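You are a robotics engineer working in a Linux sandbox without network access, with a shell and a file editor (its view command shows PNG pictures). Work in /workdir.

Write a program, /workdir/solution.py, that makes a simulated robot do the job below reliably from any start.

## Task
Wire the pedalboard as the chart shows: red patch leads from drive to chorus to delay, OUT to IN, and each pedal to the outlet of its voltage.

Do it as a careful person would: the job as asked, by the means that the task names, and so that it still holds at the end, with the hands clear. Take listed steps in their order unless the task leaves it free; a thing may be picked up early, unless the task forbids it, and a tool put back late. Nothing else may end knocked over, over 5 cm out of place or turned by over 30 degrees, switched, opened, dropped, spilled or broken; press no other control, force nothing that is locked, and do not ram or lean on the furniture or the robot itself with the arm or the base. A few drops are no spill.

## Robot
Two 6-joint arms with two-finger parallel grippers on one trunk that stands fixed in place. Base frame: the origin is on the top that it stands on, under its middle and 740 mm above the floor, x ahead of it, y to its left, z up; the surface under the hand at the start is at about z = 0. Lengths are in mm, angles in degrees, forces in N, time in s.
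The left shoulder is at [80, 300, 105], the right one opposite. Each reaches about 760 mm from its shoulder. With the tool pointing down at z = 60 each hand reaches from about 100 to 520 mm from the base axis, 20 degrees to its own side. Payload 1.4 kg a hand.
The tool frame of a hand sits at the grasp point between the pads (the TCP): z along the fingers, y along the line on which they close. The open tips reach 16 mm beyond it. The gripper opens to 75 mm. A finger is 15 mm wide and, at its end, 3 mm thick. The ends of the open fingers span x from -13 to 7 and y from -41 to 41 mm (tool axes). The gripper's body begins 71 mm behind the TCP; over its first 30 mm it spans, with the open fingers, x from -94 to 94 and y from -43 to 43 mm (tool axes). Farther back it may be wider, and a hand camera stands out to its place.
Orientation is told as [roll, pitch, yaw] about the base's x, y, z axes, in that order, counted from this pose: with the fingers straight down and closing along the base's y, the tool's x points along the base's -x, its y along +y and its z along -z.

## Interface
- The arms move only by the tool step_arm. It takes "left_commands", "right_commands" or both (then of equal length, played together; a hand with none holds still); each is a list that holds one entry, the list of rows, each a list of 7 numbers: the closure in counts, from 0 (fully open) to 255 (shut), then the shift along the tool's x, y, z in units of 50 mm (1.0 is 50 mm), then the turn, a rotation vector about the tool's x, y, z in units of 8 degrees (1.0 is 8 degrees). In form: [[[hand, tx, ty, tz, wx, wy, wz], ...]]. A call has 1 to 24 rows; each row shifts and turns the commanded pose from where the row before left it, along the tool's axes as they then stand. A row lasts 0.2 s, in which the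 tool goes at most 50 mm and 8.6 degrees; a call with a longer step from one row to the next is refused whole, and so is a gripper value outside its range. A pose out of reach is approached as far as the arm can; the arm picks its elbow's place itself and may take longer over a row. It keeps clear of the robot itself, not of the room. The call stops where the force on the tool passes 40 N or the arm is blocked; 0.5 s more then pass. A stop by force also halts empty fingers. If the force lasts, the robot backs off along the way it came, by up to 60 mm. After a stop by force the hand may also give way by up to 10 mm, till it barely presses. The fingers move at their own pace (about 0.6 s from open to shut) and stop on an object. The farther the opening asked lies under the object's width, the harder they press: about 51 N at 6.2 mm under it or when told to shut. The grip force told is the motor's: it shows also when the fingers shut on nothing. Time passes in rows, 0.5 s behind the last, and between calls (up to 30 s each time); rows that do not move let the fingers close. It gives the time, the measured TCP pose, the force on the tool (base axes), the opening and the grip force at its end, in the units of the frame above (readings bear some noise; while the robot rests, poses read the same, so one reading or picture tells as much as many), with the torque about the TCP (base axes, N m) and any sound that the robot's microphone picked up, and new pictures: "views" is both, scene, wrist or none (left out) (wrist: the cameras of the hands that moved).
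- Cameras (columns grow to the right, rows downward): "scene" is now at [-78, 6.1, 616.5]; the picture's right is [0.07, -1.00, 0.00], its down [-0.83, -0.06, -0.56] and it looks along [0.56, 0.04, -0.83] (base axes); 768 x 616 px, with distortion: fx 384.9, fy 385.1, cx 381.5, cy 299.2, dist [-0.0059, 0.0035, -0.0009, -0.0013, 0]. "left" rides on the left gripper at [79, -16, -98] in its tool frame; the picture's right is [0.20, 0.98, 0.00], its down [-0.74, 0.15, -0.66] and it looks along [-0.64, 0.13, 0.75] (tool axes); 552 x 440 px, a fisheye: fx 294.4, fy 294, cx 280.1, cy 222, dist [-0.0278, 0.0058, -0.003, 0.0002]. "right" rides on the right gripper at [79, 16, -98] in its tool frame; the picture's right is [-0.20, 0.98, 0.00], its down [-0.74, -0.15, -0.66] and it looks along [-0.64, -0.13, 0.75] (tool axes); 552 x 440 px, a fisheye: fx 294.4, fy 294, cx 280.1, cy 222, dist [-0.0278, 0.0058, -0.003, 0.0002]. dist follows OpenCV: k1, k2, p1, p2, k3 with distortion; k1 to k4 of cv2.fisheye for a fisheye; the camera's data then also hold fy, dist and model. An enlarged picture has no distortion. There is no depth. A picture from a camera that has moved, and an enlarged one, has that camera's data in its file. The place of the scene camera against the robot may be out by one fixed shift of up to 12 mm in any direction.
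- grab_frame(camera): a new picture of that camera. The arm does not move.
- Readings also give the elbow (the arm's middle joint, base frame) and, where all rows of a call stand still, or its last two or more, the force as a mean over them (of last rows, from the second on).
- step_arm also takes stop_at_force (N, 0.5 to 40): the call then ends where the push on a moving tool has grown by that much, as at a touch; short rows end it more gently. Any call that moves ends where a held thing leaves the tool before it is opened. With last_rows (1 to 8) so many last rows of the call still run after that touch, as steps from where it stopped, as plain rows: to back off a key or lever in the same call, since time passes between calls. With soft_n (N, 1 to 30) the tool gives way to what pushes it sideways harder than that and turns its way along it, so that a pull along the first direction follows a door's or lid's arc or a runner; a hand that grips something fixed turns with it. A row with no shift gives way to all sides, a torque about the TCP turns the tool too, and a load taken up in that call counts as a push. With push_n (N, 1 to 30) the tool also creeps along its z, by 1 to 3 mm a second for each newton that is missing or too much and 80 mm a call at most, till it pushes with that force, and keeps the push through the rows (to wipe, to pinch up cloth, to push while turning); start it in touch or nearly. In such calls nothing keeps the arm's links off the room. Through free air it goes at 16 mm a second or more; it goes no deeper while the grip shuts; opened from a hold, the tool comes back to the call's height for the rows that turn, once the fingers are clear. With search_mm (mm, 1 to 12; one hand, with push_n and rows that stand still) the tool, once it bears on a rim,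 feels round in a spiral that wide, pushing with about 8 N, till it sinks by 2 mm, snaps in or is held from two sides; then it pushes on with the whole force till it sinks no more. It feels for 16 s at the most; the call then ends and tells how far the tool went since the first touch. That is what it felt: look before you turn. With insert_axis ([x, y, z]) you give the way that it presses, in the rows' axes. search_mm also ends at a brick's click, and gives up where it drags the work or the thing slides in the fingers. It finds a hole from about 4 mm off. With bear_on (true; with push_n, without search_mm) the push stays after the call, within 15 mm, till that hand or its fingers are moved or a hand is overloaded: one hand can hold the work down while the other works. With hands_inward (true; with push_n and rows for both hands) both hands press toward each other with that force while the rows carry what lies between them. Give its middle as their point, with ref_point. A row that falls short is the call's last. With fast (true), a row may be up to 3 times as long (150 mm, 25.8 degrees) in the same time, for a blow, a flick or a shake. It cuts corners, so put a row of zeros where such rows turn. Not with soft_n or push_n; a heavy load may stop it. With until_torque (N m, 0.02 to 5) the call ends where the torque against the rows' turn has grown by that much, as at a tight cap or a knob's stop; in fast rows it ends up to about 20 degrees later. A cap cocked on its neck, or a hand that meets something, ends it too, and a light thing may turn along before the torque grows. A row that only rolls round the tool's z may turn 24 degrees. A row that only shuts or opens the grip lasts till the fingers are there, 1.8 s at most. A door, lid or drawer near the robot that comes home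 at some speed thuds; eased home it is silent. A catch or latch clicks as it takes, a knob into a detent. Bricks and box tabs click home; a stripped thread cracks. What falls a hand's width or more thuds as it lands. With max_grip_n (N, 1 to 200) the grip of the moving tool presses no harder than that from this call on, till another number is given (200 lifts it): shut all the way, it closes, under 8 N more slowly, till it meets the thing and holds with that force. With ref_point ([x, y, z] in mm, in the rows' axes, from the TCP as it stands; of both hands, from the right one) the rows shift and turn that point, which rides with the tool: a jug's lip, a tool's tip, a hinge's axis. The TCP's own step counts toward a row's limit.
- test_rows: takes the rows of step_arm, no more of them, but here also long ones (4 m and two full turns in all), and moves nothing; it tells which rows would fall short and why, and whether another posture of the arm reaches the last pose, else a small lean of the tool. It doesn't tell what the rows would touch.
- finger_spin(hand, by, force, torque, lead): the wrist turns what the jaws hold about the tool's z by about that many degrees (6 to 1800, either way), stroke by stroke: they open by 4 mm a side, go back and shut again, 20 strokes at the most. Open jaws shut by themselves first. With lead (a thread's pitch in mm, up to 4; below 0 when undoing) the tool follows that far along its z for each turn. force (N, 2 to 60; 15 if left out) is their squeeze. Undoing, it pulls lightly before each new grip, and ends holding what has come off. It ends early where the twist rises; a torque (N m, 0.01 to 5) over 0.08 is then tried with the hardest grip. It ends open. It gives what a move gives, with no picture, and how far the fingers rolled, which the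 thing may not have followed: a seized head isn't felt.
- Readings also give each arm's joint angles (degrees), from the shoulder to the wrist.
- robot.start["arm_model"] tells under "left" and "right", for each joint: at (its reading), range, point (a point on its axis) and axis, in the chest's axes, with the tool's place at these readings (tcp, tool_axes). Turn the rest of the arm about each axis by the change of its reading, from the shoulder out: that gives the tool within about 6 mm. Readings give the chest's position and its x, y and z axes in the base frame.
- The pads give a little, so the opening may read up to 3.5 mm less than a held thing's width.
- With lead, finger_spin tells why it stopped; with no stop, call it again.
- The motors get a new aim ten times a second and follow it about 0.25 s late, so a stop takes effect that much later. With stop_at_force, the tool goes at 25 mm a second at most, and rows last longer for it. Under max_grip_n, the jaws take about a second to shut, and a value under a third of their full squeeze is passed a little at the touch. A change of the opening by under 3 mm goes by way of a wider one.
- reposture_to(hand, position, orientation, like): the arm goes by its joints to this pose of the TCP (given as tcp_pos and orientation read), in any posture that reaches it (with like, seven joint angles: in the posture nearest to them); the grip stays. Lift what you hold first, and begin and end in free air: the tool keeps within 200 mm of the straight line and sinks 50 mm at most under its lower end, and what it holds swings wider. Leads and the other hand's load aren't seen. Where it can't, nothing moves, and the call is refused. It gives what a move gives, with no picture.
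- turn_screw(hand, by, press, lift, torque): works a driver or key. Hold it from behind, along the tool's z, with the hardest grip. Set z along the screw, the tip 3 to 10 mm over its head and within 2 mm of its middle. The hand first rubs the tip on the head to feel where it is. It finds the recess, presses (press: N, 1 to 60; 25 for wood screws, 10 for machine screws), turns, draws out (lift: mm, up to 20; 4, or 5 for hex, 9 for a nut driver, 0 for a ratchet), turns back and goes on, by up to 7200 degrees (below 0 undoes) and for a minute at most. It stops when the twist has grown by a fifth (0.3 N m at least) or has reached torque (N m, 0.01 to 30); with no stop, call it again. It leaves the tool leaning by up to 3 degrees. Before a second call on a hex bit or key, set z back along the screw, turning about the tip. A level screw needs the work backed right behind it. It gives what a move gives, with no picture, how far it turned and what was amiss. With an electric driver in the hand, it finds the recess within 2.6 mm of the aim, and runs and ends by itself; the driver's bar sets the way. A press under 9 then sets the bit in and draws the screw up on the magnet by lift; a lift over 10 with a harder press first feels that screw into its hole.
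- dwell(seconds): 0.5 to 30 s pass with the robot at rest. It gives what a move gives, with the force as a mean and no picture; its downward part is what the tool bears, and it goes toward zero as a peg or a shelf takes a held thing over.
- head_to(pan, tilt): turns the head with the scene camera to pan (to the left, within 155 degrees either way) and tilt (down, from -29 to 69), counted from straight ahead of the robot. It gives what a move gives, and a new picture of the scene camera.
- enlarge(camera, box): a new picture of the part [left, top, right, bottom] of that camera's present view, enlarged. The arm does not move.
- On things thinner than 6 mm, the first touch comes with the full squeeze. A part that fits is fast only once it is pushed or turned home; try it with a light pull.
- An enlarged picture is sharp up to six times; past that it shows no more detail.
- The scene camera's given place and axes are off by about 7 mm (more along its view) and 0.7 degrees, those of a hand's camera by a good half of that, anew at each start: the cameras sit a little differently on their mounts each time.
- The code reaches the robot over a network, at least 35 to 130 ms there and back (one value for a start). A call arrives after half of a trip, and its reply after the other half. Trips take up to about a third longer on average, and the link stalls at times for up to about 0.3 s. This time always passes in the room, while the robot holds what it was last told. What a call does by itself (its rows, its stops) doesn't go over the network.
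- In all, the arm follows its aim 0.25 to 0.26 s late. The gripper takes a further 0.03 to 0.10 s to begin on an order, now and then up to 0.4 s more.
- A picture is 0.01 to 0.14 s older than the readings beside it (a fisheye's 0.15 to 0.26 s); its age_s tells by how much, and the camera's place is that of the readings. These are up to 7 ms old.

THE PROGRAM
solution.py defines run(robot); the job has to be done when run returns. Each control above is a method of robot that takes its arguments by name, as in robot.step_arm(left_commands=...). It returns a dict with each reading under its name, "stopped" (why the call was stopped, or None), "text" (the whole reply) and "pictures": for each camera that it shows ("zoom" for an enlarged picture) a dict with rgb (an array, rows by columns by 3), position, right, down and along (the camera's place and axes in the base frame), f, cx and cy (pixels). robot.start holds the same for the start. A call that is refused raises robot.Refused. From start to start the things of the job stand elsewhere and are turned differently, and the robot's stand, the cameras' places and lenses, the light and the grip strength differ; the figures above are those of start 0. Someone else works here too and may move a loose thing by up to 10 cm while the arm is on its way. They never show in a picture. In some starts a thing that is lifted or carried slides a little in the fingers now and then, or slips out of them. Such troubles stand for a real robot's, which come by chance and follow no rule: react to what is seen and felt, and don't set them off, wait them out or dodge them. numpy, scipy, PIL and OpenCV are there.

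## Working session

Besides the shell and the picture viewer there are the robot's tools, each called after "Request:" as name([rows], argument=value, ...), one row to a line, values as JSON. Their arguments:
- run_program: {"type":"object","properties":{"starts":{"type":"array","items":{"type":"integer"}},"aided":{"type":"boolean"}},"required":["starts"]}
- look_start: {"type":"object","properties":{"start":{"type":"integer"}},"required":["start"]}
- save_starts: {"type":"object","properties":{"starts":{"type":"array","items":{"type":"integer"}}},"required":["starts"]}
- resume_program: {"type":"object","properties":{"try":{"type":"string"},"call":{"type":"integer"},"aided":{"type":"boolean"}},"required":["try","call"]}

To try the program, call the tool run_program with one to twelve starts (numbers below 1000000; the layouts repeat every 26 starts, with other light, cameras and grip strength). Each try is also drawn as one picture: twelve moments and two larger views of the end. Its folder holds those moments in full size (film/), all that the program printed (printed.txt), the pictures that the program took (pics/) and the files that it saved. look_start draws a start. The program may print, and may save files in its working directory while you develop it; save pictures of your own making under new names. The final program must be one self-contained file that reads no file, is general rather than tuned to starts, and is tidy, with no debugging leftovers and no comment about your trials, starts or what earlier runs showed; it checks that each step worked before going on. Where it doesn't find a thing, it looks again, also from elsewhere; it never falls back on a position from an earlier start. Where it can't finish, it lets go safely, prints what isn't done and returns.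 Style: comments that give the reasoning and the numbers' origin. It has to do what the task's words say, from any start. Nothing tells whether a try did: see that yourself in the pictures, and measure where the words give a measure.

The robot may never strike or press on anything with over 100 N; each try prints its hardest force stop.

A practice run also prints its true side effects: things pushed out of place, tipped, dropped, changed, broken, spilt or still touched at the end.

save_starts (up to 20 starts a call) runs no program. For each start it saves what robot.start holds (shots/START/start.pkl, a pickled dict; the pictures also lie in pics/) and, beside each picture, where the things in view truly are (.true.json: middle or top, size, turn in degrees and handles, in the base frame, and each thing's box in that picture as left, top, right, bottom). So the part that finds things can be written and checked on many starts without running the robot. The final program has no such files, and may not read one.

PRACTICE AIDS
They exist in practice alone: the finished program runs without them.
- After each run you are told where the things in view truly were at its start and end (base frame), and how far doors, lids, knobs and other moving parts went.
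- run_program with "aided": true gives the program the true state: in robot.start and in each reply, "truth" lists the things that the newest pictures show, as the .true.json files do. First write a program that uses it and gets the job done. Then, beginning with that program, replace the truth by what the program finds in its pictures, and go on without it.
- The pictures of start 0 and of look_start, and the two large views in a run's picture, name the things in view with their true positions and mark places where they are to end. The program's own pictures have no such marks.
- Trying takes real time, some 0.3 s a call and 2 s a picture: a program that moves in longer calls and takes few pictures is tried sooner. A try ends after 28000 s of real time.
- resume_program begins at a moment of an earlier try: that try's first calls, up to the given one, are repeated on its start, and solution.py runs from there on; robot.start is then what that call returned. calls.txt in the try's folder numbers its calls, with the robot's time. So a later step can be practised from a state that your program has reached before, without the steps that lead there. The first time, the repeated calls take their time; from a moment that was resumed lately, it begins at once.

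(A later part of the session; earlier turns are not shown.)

View /workdir/v/a.png

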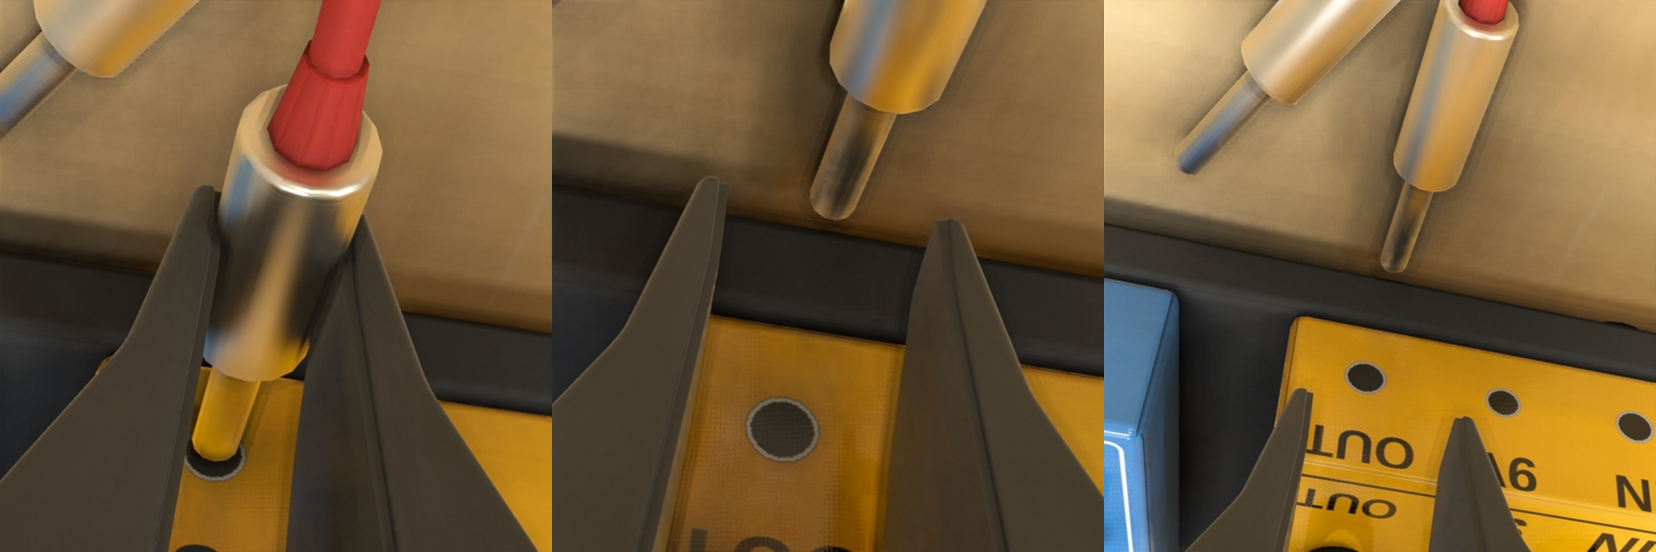

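```bash
cd /workdir && ls -la . src runs && wc -l src/*.py *.py
```

```text
.:
total 140
drwxr-xr-x  8 agent agent  4096 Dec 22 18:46 .
drwxr-xr-x 22 root  root   4096 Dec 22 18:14 ..
-rw-r--r--  1 agent agent 27994 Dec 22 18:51 all_src.py
-rw-r--r--  1 agent agent   838 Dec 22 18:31 cam.py
-rw-r--r--  1 agent agent  1674 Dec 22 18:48 dev.py
-rw-r--r--  1 agent agent  4246 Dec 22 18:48 e.py
-rw-r--r--  1 agent agent  2509 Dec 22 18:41 e0.py
-rw-r--r--  1 agent agent  1179 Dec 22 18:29 exp_common.py
-rw-r--r--  1 agent agent  1647 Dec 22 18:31 kin.py
drwxr-xr-x  2 agent agent  4096 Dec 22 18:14 pics
-rw-r--r--  1 agent agent  1698 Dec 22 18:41 rec.py
drwxr-xr-x  7 agent agent  4096 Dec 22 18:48 runs
drwxr-xr-x 31 agent agent  4096 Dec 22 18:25 shots
-rw-r--r--  1 agent agent 33938 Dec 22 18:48 solution.py
drwxr-xr-x  2 agent agent  4096 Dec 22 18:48 src
drwxr-xr-x  3 agent agent  4096 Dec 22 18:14 start0
-rw-r--r--  1 agent agent  2866 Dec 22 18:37 t1.py
-rw-r--r--  1 agent agent   669 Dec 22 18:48 t2.py
drwxr-xr-x  2 agent agent  4096 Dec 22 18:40 v

runs:
total 28
drwxr-xr-x 7 agent agent 4096 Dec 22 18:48 .
drwxr-xr-x 8 agent agent 4096 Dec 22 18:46 ..
drwxr-xr-x 4 agent agent 4096 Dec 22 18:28 003_start0
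drwxr-xr-x 4 agent agent 4096 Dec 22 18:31 004_start0
drwxr-xr-x 4 agent agent 4096 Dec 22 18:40 005_start0
drwxr-xr-x 4 agent agent 4096 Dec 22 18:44 006_start0
drwxr-xr-x 4 agent agent 4096 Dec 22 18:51 007_start0

src:
total 44
drwxr-xr-x 2 agent agent 4096 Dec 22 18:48 .
drwxr-xr-x 8 agent agent 4096 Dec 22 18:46 ..
-rw-r--r-- 1 agent agent 4312 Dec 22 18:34 10_view.py
-rw-r--r-- 1 agent agent 7305 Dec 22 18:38 20_board.py
-rw-r--r-- 1 agent agent 8554 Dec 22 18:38 30_arm.py
-rw-r--r-- 1 agent agent 7823 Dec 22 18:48 40_plug.py
   116 src/10_view.py
   144 src/20_board.py
   176 src/30_arm.py
   143 src/40_plug.py
   579 all_src.py
    15 cam.py
    28 dev.py
    80 e.py
    50 e0.py
    24 exp_common.py
    39 kin.py
    41 rec.py
   700 solution.py
    53 t1.py
    16 t2.py
  2204 total
```

```bash
cd /workdir && cat src/10_view.py src/20_board.py
```

```text
import numpy as np
import cv2
from scipy.optimize import least_squares
from scipy.spatial.transform import Rotation

X, Y, Z = np.eye(3)


def unit(v):
    return v / (np.linalg.norm(v, axis=-1, keepdims=True) + 1e-12)


def turn(rotvec_deg):
    return Rotation.from_rotvec(np.array(rotvec_deg, float), degrees=True).as_matrix()


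def turn_of(R):
    return Rotation.from_matrix(R).as_rotvec(degrees=True)


class Pose:
    """A rigid placement: R holds the axes as columns, p the origin."""

    def __init__(self, R=np.eye(3), p=np.zeros(3)):
        self.R, self.p = np.array(R, float), np.array(p, float)

    def __matmul__(self, other):
        return Pose(self.R @ other.R, self(other.p))

    def __call__(self, points):
        return np.asarray(points, float) @ self.R.T + self.p

    def inv(self):
        return Pose(self.R.T, -self.R.T @ self.p)

    def nudged(self, d):
        """Shifted by d[:3] mm and turned about its own origin by d[3:] degrees (outer axes)."""
        return Pose(turn(d[3:]) @ self.R, self.p + d[:3])

    def shifted(self, d):
        return Pose(self.R, self.p + d)

    def minus(self, other):
        return np.r_[self.p - other.p, turn_of(self.R @ other.R.T)]


class View:
    """A picture with its lens, and the camera's pose: as told by the robot, and as believed."""

    def __init__(self, pic):
        self.rgb = np.asarray(pic["rgb"], np.float32)
        self.f, self.fy = pic["f"], pic.get("fy", pic["f"])
        self.cx, self.cy = pic["cx"], pic["cy"]
        self.dist, self.fisheye = pic.get("dist"), pic.get("model") == "fisheye"
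        axes = np.array([pic["right"], pic["down"], pic["along"]]).T
        self.told = Pose(Rotation.from_matrix(axes).as_matrix(), pic["position"])
        self.pose = self.told

    def lens(self, c):
        """Pixels of points given in the camera's axes."""
        x, y, z, d = c[..., 0], c[..., 1], c[..., 2], self.dist
        if self.fisheye:
            r = np.hypot(x, y) + 1e-9
            t = np.arctan2(r, z)
            t2 = t * t
            k = t * (1 + t2 * (d[0] + t2 * (d[1] + t2 * (d[2] + t2 * d[3])))) / r
            x, y = x * k, y * k
        else:
            z = np.maximum(z, 1e-3)
            x, y = x / z, y / z
            if d is not None:
                r2 = x * x + y * y
                k = 1 + r2 * (d[0] + r2 * (d[1] + r2 * d[4]))
                x, y = (x * k + 2 * d[2] * x * y + d[3] * (r2 + 2 * x * x),
                        y * k + 2 * d[3] * x * y + d[2] * (r2 + 2 * y * y))
        return np.stack([self.f * x + self.cx, self.fy * y + self.cy], -1)

    def pixels(self, points, pose=None):
        return self.lens((pose or self.pose).inv()(points))

    def inside(self, px, margin=0):
        h, w = self.rgb.shape[:2]
        u, v = px[..., 0], px[..., 1]
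        ok = (u >= margin) & (u <= w - 1 - margin) & (v >= margin) & (v <= h - 1 - margin)
        if self.fisheye:                          # the corners beyond the image circle are black
            ok &= np.hypot(u - self.cx, v - self.cy) < 0.97 * self.f - margin
        return ok

    def sample(self, points, image=None):
        """The picture's values at a 2-D grid of points; NaN where it doesn't reach."""
        px = self.pixels(points).astype(np.float32)
        out = cv2.remap(self.rgb if image is None else image, px[..., 0], px[..., 1], cv2.INTER_LINEAR)
        out[~self.inside(px)] = np.nan
        return out


def grid(centre, a, b, half_a, half_b, step):
    """Points of a flat patch: columns run along a, rows along b."""
    u = np.arange(-round(half_a / step), round(half_a / step) + 1) * step
    v = np.arange(-round(half_b / step), round(half_b / step) + 1) * step
    return np.asarray(centre, float) + u[None, :, None] * a + v[:, None, None] * b


def peak(score):
    """Highest value of a 2-D map, and its place (column, row) from the middle, between pixels."""
    r, c = np.unravel_index(np.argmax(score), score.shape)
    h, w = score.shape
    if not (0 < r < h - 1 and 0 < c < w - 1):
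        return -1.0, np.zeros(2)

    def vertex(a, b, c_):
        return 0.5 * (a - c_) / min(a - 2 * b + c_, -1e-9)
    return score[r, c], np.array([c - (w - 1) / 2 + vertex(*score[r, c - 1:c + 2]),
                                  r - (h - 1) / 2 + vertex(*score[r - 1:r + 2, c])])


# ---------------------------------------------------------------------------------------------
# The pedalboard. All work is planned in its frame: the origin is on the table under the middle
# of the boxes' front plane, x runs into the sockets, y to the left, z up. The sizes are the
# product's, measured in enlarged pictures against its overall length of 502 mm.
# ---------------------------------------------------------------------------------------------
DECK = 22.0                                       # top of the board under the boxes
SOCKET_Z = 36.0
#         name      middle y  half width  depth  top   socket pitch
BOXES = {"drive": (187.0, 47.0, 114.0, 60.0, 30.0),
         "chorus": (69.0, 47.0, 114.0, 60.0, 30.0),
         "delay": (-49.0, 47.0, 114.0, 60.0, 30.0),
         "supply": (-177.0, 56.0, 80.0, 60.0, 36.0)}
PEDALS = ("drive", "chorus", "delay")
IN, POWER, OUT = 0, 1, 2                          # a pedal's sockets from left to right
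SOCKETS = {(name, k): np.array([0.0, y + (1 - k) * pitch, SOCKET_Z])
           for name, (y, _, _, _, pitch) in BOXES.items() for k in range(3)}
STEP = 0.25                                       # mm per pixel of a rectified patch


def colour_maps(rgb):
    """How yellow, blue and green each pixel is (0 to 1), whatever the light's cast."""
    r, g, b = np.moveaxis(rgb + 4, -1, 0)
    top = rgb.max(-1)
    yellow = np.clip((0.34 - b / r) / 0.1, 0, 1) * (g > 0.5 * r) * (g < 1.1 * r) * (top > 50)
    blue = np.clip((b / r - 1.35) / 0.3, 0, 1) * (b > g) * (top > 50)
    green = np.clip((g / np.maximum(r, b) - 1.15) / 0.15, 0, 1) * (top > 40)
    return np.stack([yellow, blue, green]).astype(np.float32)


def colour_model():
    """Points on the pedals and just around them, the colour map (index) to read at each, and a
    weight: above zero where that colour should show, below zero where it should not."""
    model = []
    for kind, name in enumerate(PEDALS):
        y, half, depth, top, _ = BOXES[name]
        for dy in np.linspace(2 - half, half - 2, 9):
            for x, z, w in ((0, DECK + 2, 1), (0, DECK + 7, 1), (0, DECK - 2, -1), (0, DECK - 7, -1),
                            (0, top - 17, 1), (22, top, 0.5), (depth - 5, top, 0.5), (depth + 5, top, -0.5)):
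                model.append((x, y + dy, z, kind, w))
        for side in (-1, 1):
            for z in (DECK + 2, DECK + 5, DECK + 8):
                model += [(0, y + side * (half + dy), z, kind, -np.sign(dy)) for dy in (-6, -2, 2, 6)]
    model = np.array(model)
    return model[:, :3], model[:, 3].astype(int), model[:, 4] / model[:, 4].clip(0).sum()


def coarse_register(view, spread_mm, spread_deg):
    """Move the camera's pose till the coloured boxes fall on their colours (a cross-entropy
    search). Returns the share of the model's points that then agree."""
    maps = np.stack([cv2.GaussianBlur(m, (0, 0), 1.2) for m in colour_maps(view.rgb)])
    points, kinds, weight = colour_model()
    rng = np.random.default_rng(0)
    sigma = np.r_[np.ones(3) * spread_mm, np.ones(3) * spread_deg]
    mean, cov = np.zeros(6), np.diag(sigma ** 2)
    for _ in range(18):
        d = rng.multivariate_normal(mean, cov, 500)
        px = view.lens((points - (view.pose.p + d[:, None, :3])) @ (turn(d[:, 3:]) @ view.pose.R))
        ok = view.inside(px)
        u, v = np.moveaxis(np.rint(px * ok[..., None]).astype(int), -1, 0)
        agree = (maps[kinds, v, u] * ok) @ weight
        best = d[np.argsort(0.004 * ((d / sigma) ** 2).sum(1) - agree)[:50]]
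        mean, cov = best.mean(0), 1.3 * np.cov(best.T) + np.diag((0.02 * sigma) ** 2)
    view.pose = view.pose.nudged(mean)
    return agree.max()


def hole_template():
    """A socket as it looks from the front: a dark disc of about 6.5 mm in a bright face."""
    r = np.linalg.norm(grid(np.zeros(3), Y, Z, 6.5, 6.5, STEP), axis=-1)
    return cv2.GaussianBlur((r > 3.2).astype(np.float32), (0, 0), 0.4 / STEP)


class Mark:
    """A flat patch of the board with a known look, which a camera can find again."""

    def __init__(self, centre, a, b, look, socket=None):
        self.centre, self.a, self.b, self.look, self.socket = np.array(centre, float), a, b, look, socket

    def find(self, view, reach, image):
        """Where the patch shows in the picture (pixel), looking up to reach mm around."""
        h, w = self.look.shape
        patch = view.sample(grid(self.centre, self.a, self.b, (w // 2) * STEP + reach,
                                 (h // 2) * STEP + reach, STEP), image)
        if np.isnan(patch).mean() > 0.25:
            return None
        patch[np.isnan(patch)] = np.nanmedian(patch)
        value, shift = peak(cv2.matchTemplate(patch, self.look, cv2.TM_CCOEFF_NORMED))
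        if value < 0.8:
            return None
        return view.pixels(self.centre + STEP * (shift[0] * self.a + shift[1] * self.b))


HOLES = [Mark(p - 0.5 * X, Y, Z, hole_template(), key) for key, p in SOCKETS.items()]   # rims stand proud


def tones(view):
    """One grey picture for holes and one for print. Holes are dark in the strongest colour
    channel; the print is white or black, which stands out best in red on every box."""
    return np.ascontiguousarray(view.rgb.max(-1)), np.ascontiguousarray(view.rgb[..., 0])


def register(views, marks, prior_mm, prior_deg, reaches=(6, 2.5)):
    """Refine the common pose of pictures from one camera place by the marks that they show.
    The believed pose counts as a weak measurement. Returns the marks found, and their pixels."""
    start, found = views[0].pose, []
    sigma = np.r_[np.ones(3) * prior_mm, np.ones(3) * prior_deg]
    images = [tones(v) for v in views]
    d = np.zeros(6)
    for reach in reaches:
        found = [(v, m, px) for v, (holes, ink) in zip(views, images) for m in marks
                 for px in [m.find(v, reach, holes if m.socket else ink)] if px is not None]
        if len(found) < 3:
            break

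        def misses(d_):                           # in mm at the mark's distance
            pose = start.nudged(d_)
            return np.array([(v.pixels(m.centre, pose) - px) * np.linalg.norm(m.centre - pose.p) / v.f
                             for v, m, px in found])
        for scale in (5, 1.5):                    # marks are good to about 0.2 mm
            d = least_squares(lambda d_: np.r_[misses(d_).ravel() / 0.2, d_ / sigma], d,
                              loss="cauchy", f_scale=scale).x
        found = [f for f, miss in zip(found, misses(d)) if np.linalg.norm(miss) < 0.9]
        for v in views:
            v.pose = start.nudged(d)
    return found


def print_marks(views):
    """The printed labels as the scene camera shows them now, to be found by the hand cameras.
    They stay in sight when the sockets are filled."""
    spots = []
    for (name, _), p in SOCKETS.items():
        spots.append(((0, p[1], 53.5), Y, Z, 13, 5.5))
        spots.append(((11.0, p[1], BOXES[name][3]), Y, X, 13, 7))
    marks = []
    for centre, a, b, half_a, half_b in spots:
        for view in views:
            look = view.sample(grid(centre, a, b, half_a, half_b, STEP), tones(view)[1])
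            if not np.isnan(look).any():
                marks.append(Mark(centre, a, b, cv2.GaussianBlur(look, (0, 0), 0.3 / STEP)))
                break
    return marks
```

```bash
cd /workdir && cat src/30_arm.py src/40_plug.py
```

```text
# ---------------------------------------------------------------------------------------------
# The arms
# ---------------------------------------------------------------------------------------------
JOINTS = [0, 1, 3, 4, 5, 6]                       # the third of the seven readings is no joint
DOWN = np.diag([-1.0, 1.0, -1.0])                 # the tool's axes at orientation [0, 0, 0]
OPEN = 75.0


def tool_pose(p, yaw=0.0, pitch=0.0, roll=0.0):
    """The tool heading along yaw, its fingers pitched that way, and rolled about that heading."""
    return Pose(turn(yaw * Z) @ turn(roll * X) @ turn(-pitch * Y) @ DOWN, p)


class Chain:
    """An arm's kinematics from robot.start["arm_model"], in the base frame."""

    def __init__(self, start, side):
        model, chest = start["arm_model"][side], np.array(start["chest position"])
        self.rest, self.limits = np.array(model["at"])[JOINTS], np.array(model["range"])[JOINTS]
        self.points = np.array(model["point"])[JOINTS] + chest
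        self.axes = unit(np.array(model["axis"])[JOINTS])
        self.tool = Pose(Rotation.from_matrix(np.array(model["tool_axes"]).T).as_matrix(), model["tcp"] + chest)

    def frames(self, q):
        """The tool's pose, and each joint's axis and a point on it."""
        R, t, axes, points = np.eye(3), np.zeros(3), [], []
        for axis, point, step in zip(self.axes, self.points, turn(self.axes * (q - self.rest)[:, None])):
            axes.append(R @ axis)
            points.append(R @ point + t)
            t, R = t + R @ (point - step @ point), R @ step
        return Pose(R, t) @ self.tool, np.array(axes), np.array(points)

    def pose(self, q):
        return self.frames(q)[0]

    def solve(self, goal, q):
        """Joint angles for a pose by Newton steps from q; None if there are none."""
        q = np.array(q, float)
        for _ in range(25):
            pose, axes, points = self.frames(q)
            miss = goal.minus(pose)
            if np.abs(miss).max() < 0.005:
                return q
            jacobian = np.vstack([np.radians(np.cross(axes, pose.p - points)).T, axes.T])
            step = np.linalg.lstsq(jacobian, miss, rcond=None)[0]
            q += step * min(1, 30 / np.abs(step).max())
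        return None

    def slack(self, q):
        """Degrees left to the nearest joint limit."""
        return min((q - self.limits[:, 0]).min(), (self.limits[:, 1] - q).min())


class Arm:
    """One arm, moved in the board's frame.

    The readings are those of the motors, so the true pose is modelled as the read joints plus an
    offset each, on a base that stands a little off; every sight of the board refines both.
    Friction lets each joint rest up to `lag` degrees behind its command, so commands lead by
    that much in the direction of travel."""

    def __init__(self, robot, side, base):
        self.robot, self.side, self.base = robot, side, base
        self.chain = Chain(robot.start, side)
        self.lag = np.array([0.25, 0.85, 0.85, 0.65, 0.57, 0.55])      # refined by every free move
        self.errors = np.zeros(9)                 # six joint offsets, then the base's shift
        self.sights = []
        self.opening = OPEN
        self.take(robot.start)
        self.command, self.lead = self.read, np.zeros(6)
        self.mount = self.read.inv() @ View(robot.start["pictures"][side]).told

    def take(self, reply):
        """Note a reply's readings. Joints come from the pose, which is told more finely."""
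        get = lambda name: np.array(reply[f"{self.side}_{name}"], float)
        self.read = Pose(Rotation.from_euler("xyz", get("orientation"), degrees=True).as_matrix() @ DOWN,
                         get("tcp_pos"))
        self.q = self.chain.solve(self.read, get("joint angles")[JOINTS])
        if self.q is None:
            self.q = get("joint angles")[JOINTS]
        self.gap, self.force = float(get("finger_gap")), self.base.R @ get("force")
        self.reply = reply

    def pose_at(self, q, errors=None):
        errors = self.errors if errors is None else errors
        return (self.base @ self.chain.pose(q + errors[:6])).shifted(errors[6:])

    @property
    def pose(self):
        return self.pose_at(self.q)

    def joints_for(self, pose, near=None):
        """The readings at which the tool truly has this pose; None if it can't."""
        goal = self.base.inv() @ pose.shifted(-self.errors[6:])
        if near is None:                          # start from the resting posture, swung that way
            near = self.chain.rest.copy()
            wrist = goal([-44, 0, -165]) - self.chain.points[0]
            swing = np.degrees(np.arctan2(wrist[1], wrist[0]))
            heading = np.degrees(np.arctan2(-goal.R[1, 0], -goal.R[0, 0]))
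            near[0] = swing * self.chain.axes[0, 2]
            near[5] = ((heading - swing + 180) % 360 - 180) * np.sign(self.chain.axes[5, 2])
        q = self.chain.solve(goal, near)
        return None if q is None else q - self.errors[:6]

    def learn(self, camera):
        """Refit the errors to all true camera poses seen so far (each good to 1 mm, 0.4 degrees)."""
        self.sights.append((self.q, camera))
        prior = np.array([1, 1, 1, 2, 2, 3, 8, 8, 3.0])

        def misses(errors):
            return np.concatenate([(self.pose_at(q, errors) @ self.mount).minus(seen) / [1, 1, 1, .4, .4, .4]
                                   for q, seen in self.sights[-12:]] + [errors / prior])
        self.errors = least_squares(misses, self.errors, loss="soft_l1", max_nfev=8).x

    def rows_to(self, goal):
        """Rows that take the command to a base-frame pose, within a row's 50 mm and 8.6 degrees."""
        step = self.command.inv() @ goal
        spin = turn_of(step.R)
        n = int(max(1, np.ceil(np.linalg.norm(step.p) / 49), np.ceil(np.linalg.norm(spin) / 8.5)))
        self.command = goal
        return [[self.closure(), *(turn(spin * k / n).T @ step.p / n / 50), *(spin / n / 8)] for k in range(n)]

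    def closure(self):
        return round(255 * (1 - self.opening / OPEN))

    def still(self, n):
        return [[self.closure(), 0, 0, 0, 0, 0, 0]] * n

    def play(self, rows, look=False, **options):
        """Run rows, 24 to a call. Returns why the arm stopped early, or None."""
        for k in range(0, len(rows), 24):
            part = [[float(x) for x in row] for row in rows[k:k + 24]]
            views = {"views": "wrist"} if look and k + 24 >= len(rows) else {}
            self.take(self.robot.step_arm(**{self.side + "_commands": [part]}, **views, **options))
            if self.reply["stopped"]:
                self.command, self.lead = self.read, np.zeros(6)     # a stop leaves the command here
                return self.reply["stopped"]
        return None

    def move(self, *goals, speed=35.0, rest=2, free=True, **options):
        """Go through poses in straight lines, at `speed` mm a row, and rest for some rows."""
        rows, q, first = [], self.q, self.q
        for goal in goals:
            q0, p0 = q, self.pose_at(q).p
            q1 = self.joints_for(goal)
            if q1 is None:
                raise OutOfReach
            n = int(max(1, np.ceil(np.linalg.norm(goal.p - p0) / speed), np.ceil(np.abs(q1 - q0).max() / 7)))
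            for t in np.arange(1, n + 1) / n:     # turning as the joints would keeps within their limits
                blend = q0 + t * (q1 - q0)
                then = self.joints_for(Pose(self.pose_at(blend).R, p0 + t * (goal.p - p0)), blend)
                then = blend if then is None or self.chain.slack(then) < 1 else then
                self.lead = np.where(np.abs(then - q) > 0.02, np.sign(then - q), self.lead)
                q = then
                rows += self.rows_to(self.chain.pose(q + self.lead * self.lag))
        stopped = self.play(rows + self.still(rest), **options)
        if free and not stopped and rest >= 2:
            slid = (q - first) * self.lead > 0.5
            self.lag += 0.3 * slid * np.clip((q - self.q) * self.lead, -0.3, 0.3)
        return stopped

    def grip(self, opening, **options):
        self.opening = opening
        return self.play(self.still(2), **options)

    def view(self, picture=None):
        """The hand camera's picture, with the pose that the arm's model gives it."""
        view = View(picture or self.robot.grab_frame(camera=self.side)["pictures"][self.side])
        view.pose = self.pose @ self.mount
        return view


class OutOfReach(Exception):
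    """No posture of the arm gives the pose."""


# ---------------------------------------------------------------------------------------------
# Plugs as the hand cameras see them. A plug's pose has its origin at the tip, and x pointing
# the way it goes in. Sizes in mm, measured in enlarged pictures.
# ---------------------------------------------------------------------------------------------
class Kind:
    def __init__(self, name, pin, pin_radius, body, radius, boot_radii, cable_radius):
        self.name, self.pin, self.body, self.radius, self.cable_radius = name, pin, body, radius, cable_radius
        self.back, self.length = pin + body, pin + body + 10.0
        self.boot_radii = boot_radii
        # radius against distance from the tip: chamfered pin, body, rubber boot
        self.profile = np.array([(0, pin_radius - 1.3), (1.8, pin_radius), (pin, pin_radius), (pin + 0.2, radius),
                                 (self.back - 0.3, radius), (self.back, boot_radii[0]),
                                 (self.length, boot_radii[1]), (self.length + 0.1, cable_radius)])

    def radius_at(self, s):
        return np.interp(s, *self.profile.T, left=0)


PATCH = Kind("patch", 30.0, 3.1, 34.0, 6.85, (4.1, 3.15), 2.3)
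BARREL = Kind("power", 10.0, 2.7, 26.0, 5.4, (3.3, 2.4), 1.7)
CORNER = np.array([6.0, 0.0, 16.0])               # between the fingertips' corners on the camera's side (tool axes)


def plug_pose(tip, yaw, rise=0.0):
    return Pose(turn(yaw * Z) @ turn(-rise * Y), tip)


def heading(v):
    return np.degrees(np.arctan2(v[1], v[0]))


def outline(kind, eye):
    """The plug's edges as seen from `eye` (in the plug's axes): points, tangents, and weights."""
    u = unit(eye * [0, 1, 1])
    v = np.cross(X, u)
    ring = lambda a: np.cos(a) * u + np.sin(a) * v
    edges = []
    for (s0, r0), (s1, r1) in zip(kind.profile, kind.profile[1:]):
        for s in np.arange(s0 + 0.8, s1, 2.0):    # the flanks
            r = r0 + (r1 - r0) * (s - s0) / (s1 - s0)
            for side in (-1, 1):
                edges.append((*(r * ring(side * np.arccos(r / (eye @ u))) - s * X), *X, 0.6))
    behind = eye[0] < -kind.length
    for k, arc, weight in ((1, 0, 1.2), (3, 0, 1.0), (4, np.pi, 1.0), (5, 0, 0.7), (6, 0, 0.5)):
        s, r = kind.profile[k]                    # the rims: of each the half that shows as an edge
        for a in arc + (0 if behind else np.pi) + np.linspace(-1.3, 1.3, 13):
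            edges.append((*(r * ring(a) - s * X), *ring(a + np.pi / 2), weight))
    edges = np.array(edges)
    ray = edges[:, None, :3] + unit(eye - edges[:, :3])[:, None] * np.arange(0.5, 40, 0.5)[:, None]
    shows = (np.linalg.norm(ray[..., 1:], axis=-1) > kind.radius_at(-ray[..., 0]) - 0.15).all(1)
    return edges[shows, :3], edges[shows, 3:6], edges[shows, 6]


def behind_fingers(points, eye, gap):
    """Which points (tool axes) the fingers hide: each is a wedge that widens away from its tip."""
    ray = points[:, None] + unit(eye - points)[:, None] * np.arange(1, 70, 1.0)[:, None]
    x, y, up = ray[..., 0], np.abs(ray[..., 1]) - gap / 2, CORNER[2] - ray[..., 2]
    return ((up > 0) & (y > 0) & (y < 3 + 0.4 * up) & (x < CORNER[0] + 0.3 * up) & (x > -1 - 0.75 * up)).any(1)


def edge_maps(rgb, px_per_mm):
    """Strength of edges in eight directions, from 0 to 1; brightness and its changes count little."""
    image = cv2.GaussianBlur(np.log(rgb + 12), (0, 0), max(0.8, 0.12 * px_per_mm))
    gx, gy = (cv2.Sobel(image, cv2.CV_32F, *d) * px_per_mm / 8 for d in ((1, 0), (0, 1)))
    xx, yy, xy = (gx * gx).mean(-1), (gy * gy).mean(-1), (gx * gy).mean(-1)
    maps = []
    for a in np.arange(8) * np.pi / 8:
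        c, s = np.cos(a), np.sin(a)
        across = np.sqrt(np.maximum(xx * c * c + 2 * xy * c * s + yy * s * s, 0))
        along = np.sqrt(np.maximum(xx * s * s - 2 * xy * c * s + yy * c * c, 0))
        g = np.maximum(across - along, 0)
        maps.append(g / (g + 0.3))
    return np.array(maps, np.float32)


def fit_plug(view, kind, guess, sigma, tool, gap):
    """The plug's pose that lays its outline on the picture's edges, searched around a guess.
    sigma: the guess's spread along the plug's x, y, z (mm) and in rise and heading (degrees).
    Returns the pose and the mean edge strength along the outline."""
    px_per_mm = view.f / np.linalg.norm(guess.p - view.pose.p)
    sharp = edge_maps(view.rgb, px_per_mm)
    widened = {mm: np.array([cv2.GaussianBlur(cv2.dilate(m, np.ones((2 * round(mm * px_per_mm / 2) + 1,) * 2)),
                                              (0, 0), mm * px_per_mm / 2) for m in sharp]) for mm in (1.0, 0.4)}
    pivot = -(kind.pin + kind.body / 2) * X
    rng, sigma = np.random.default_rng(0), np.array(sigma, float)

    def placed(d):
        R = turn(np.c_[np.zeros(len(d)), -d[:, 3], d[:, 4]])
        return guess.R @ R, guess(pivot + d[:, :3] - R @ pivot)

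    def search(mean, cov, maps, count, rounds):
        R, p = placed(mean[None])
        pose = Pose(R[0], p[0])
        points, tangents, weight = outline(kind, pose.inv()(view.pose.p))
        weight = weight * ~behind_fingers((tool.inv() @ pose)(points), tool.inv()(view.pose.p), gap)
        way = view.pixels(pose(points + 0.1 * tangents)) - view.pixels(pose(points))
        bins = np.rint(np.arctan2(way[:, 0], -way[:, 1]) / (np.pi / 8)).astype(int) % 8
        for _ in range(rounds):
            d = rng.multivariate_normal(mean, cov, count)
            R, p = placed(d)
            px = view.pixels(points @ R.transpose(0, 2, 1) + p[:, None])
            ok = view.inside(px)
            u, v = np.moveaxis(np.rint(px * ok[..., None]).astype(int), -1, 0)
            strength = (maps[bins, v, u] * ok) @ weight / max(weight.sum(), 1)
            score = strength - 0.004 * ((d / sigma) ** 2).sum(1)
            order = np.argsort(-score)[:25]
            mean, cov = d[order].mean(0), 1.5 * np.cov(d[order].T) + np.diag((0.015 * sigma) ** 2)
        return score[order[0]], strength[order[0]], mean, cov

    results = []
    for slide in (0, -1, 1, -2, 2):               # rims can be taken for one another, so start at several places
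        mean, cov = slide * 0.8 * sigma * [1, 0, 0, 0, 0], np.diag((sigma * [0.5, 1, 1, 1, 1]) ** 2)
        for maps, count, rounds in ((widened[1.0], 700, 3), (widened[0.4], 300, 3), (sharp, 200, 5)):
            score, strength, mean, cov = search(mean, cov, maps, count, rounds)
        results.append((score, strength, mean))
    _, strength, mean = max(results, key=lambda r: r[0])
    R, p = placed(mean[None])
    return Pose(R[0], p[0]), strength


def fingertip_shift(view, gap):
    """How far the fingertips show from where they should be, in a picture whose pose is in tool
    axes; their known distance gives the depth. None if they aren't seen against a plain ground."""
    tips = []
    for side in (-1, 1):
        centre = CORNER + side * (gap / 2 + 1.5) * Y      # a tip is 3 mm thick
        out = unit(np.cross(Y, centre - view.pose.p))
        points = grid(centre, Y, out * np.sign(out[2]), 11, 11, 0.1)
        image = np.nan_to_num(view.sample(points).max(-1))
        dark = image < (np.percentile(image[:30], 5) + np.median(image[-80:])) / 2
        labels = cv2.connectedComponents(dark.astype(np.uint8))[1]
        if not dark[0].any():
            return None
        rows, cols = np.nonzero(labels == np.bincount(labels[0][dark[0]]).argmax())
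        end = cols[(rows > rows.max() - 12) & (rows < rows.max() - 4)]
        if rows.max() > len(image) - 5 or not len(end) or np.ptp(end) > 45:
            return None
        tips.append(points[rows.max(), 0] + 0.1 * end.mean() * Y)
    span = tips[1] - tips[0]
    shift = view.pose.p + (np.mean(tips, 0) - view.pose.p) * (gap + 3) / np.linalg.norm(span) - CORNER
    return shift if np.hypot(span[0], span[2]) < 2 and np.linalg.norm(shift) < 14 else None
```

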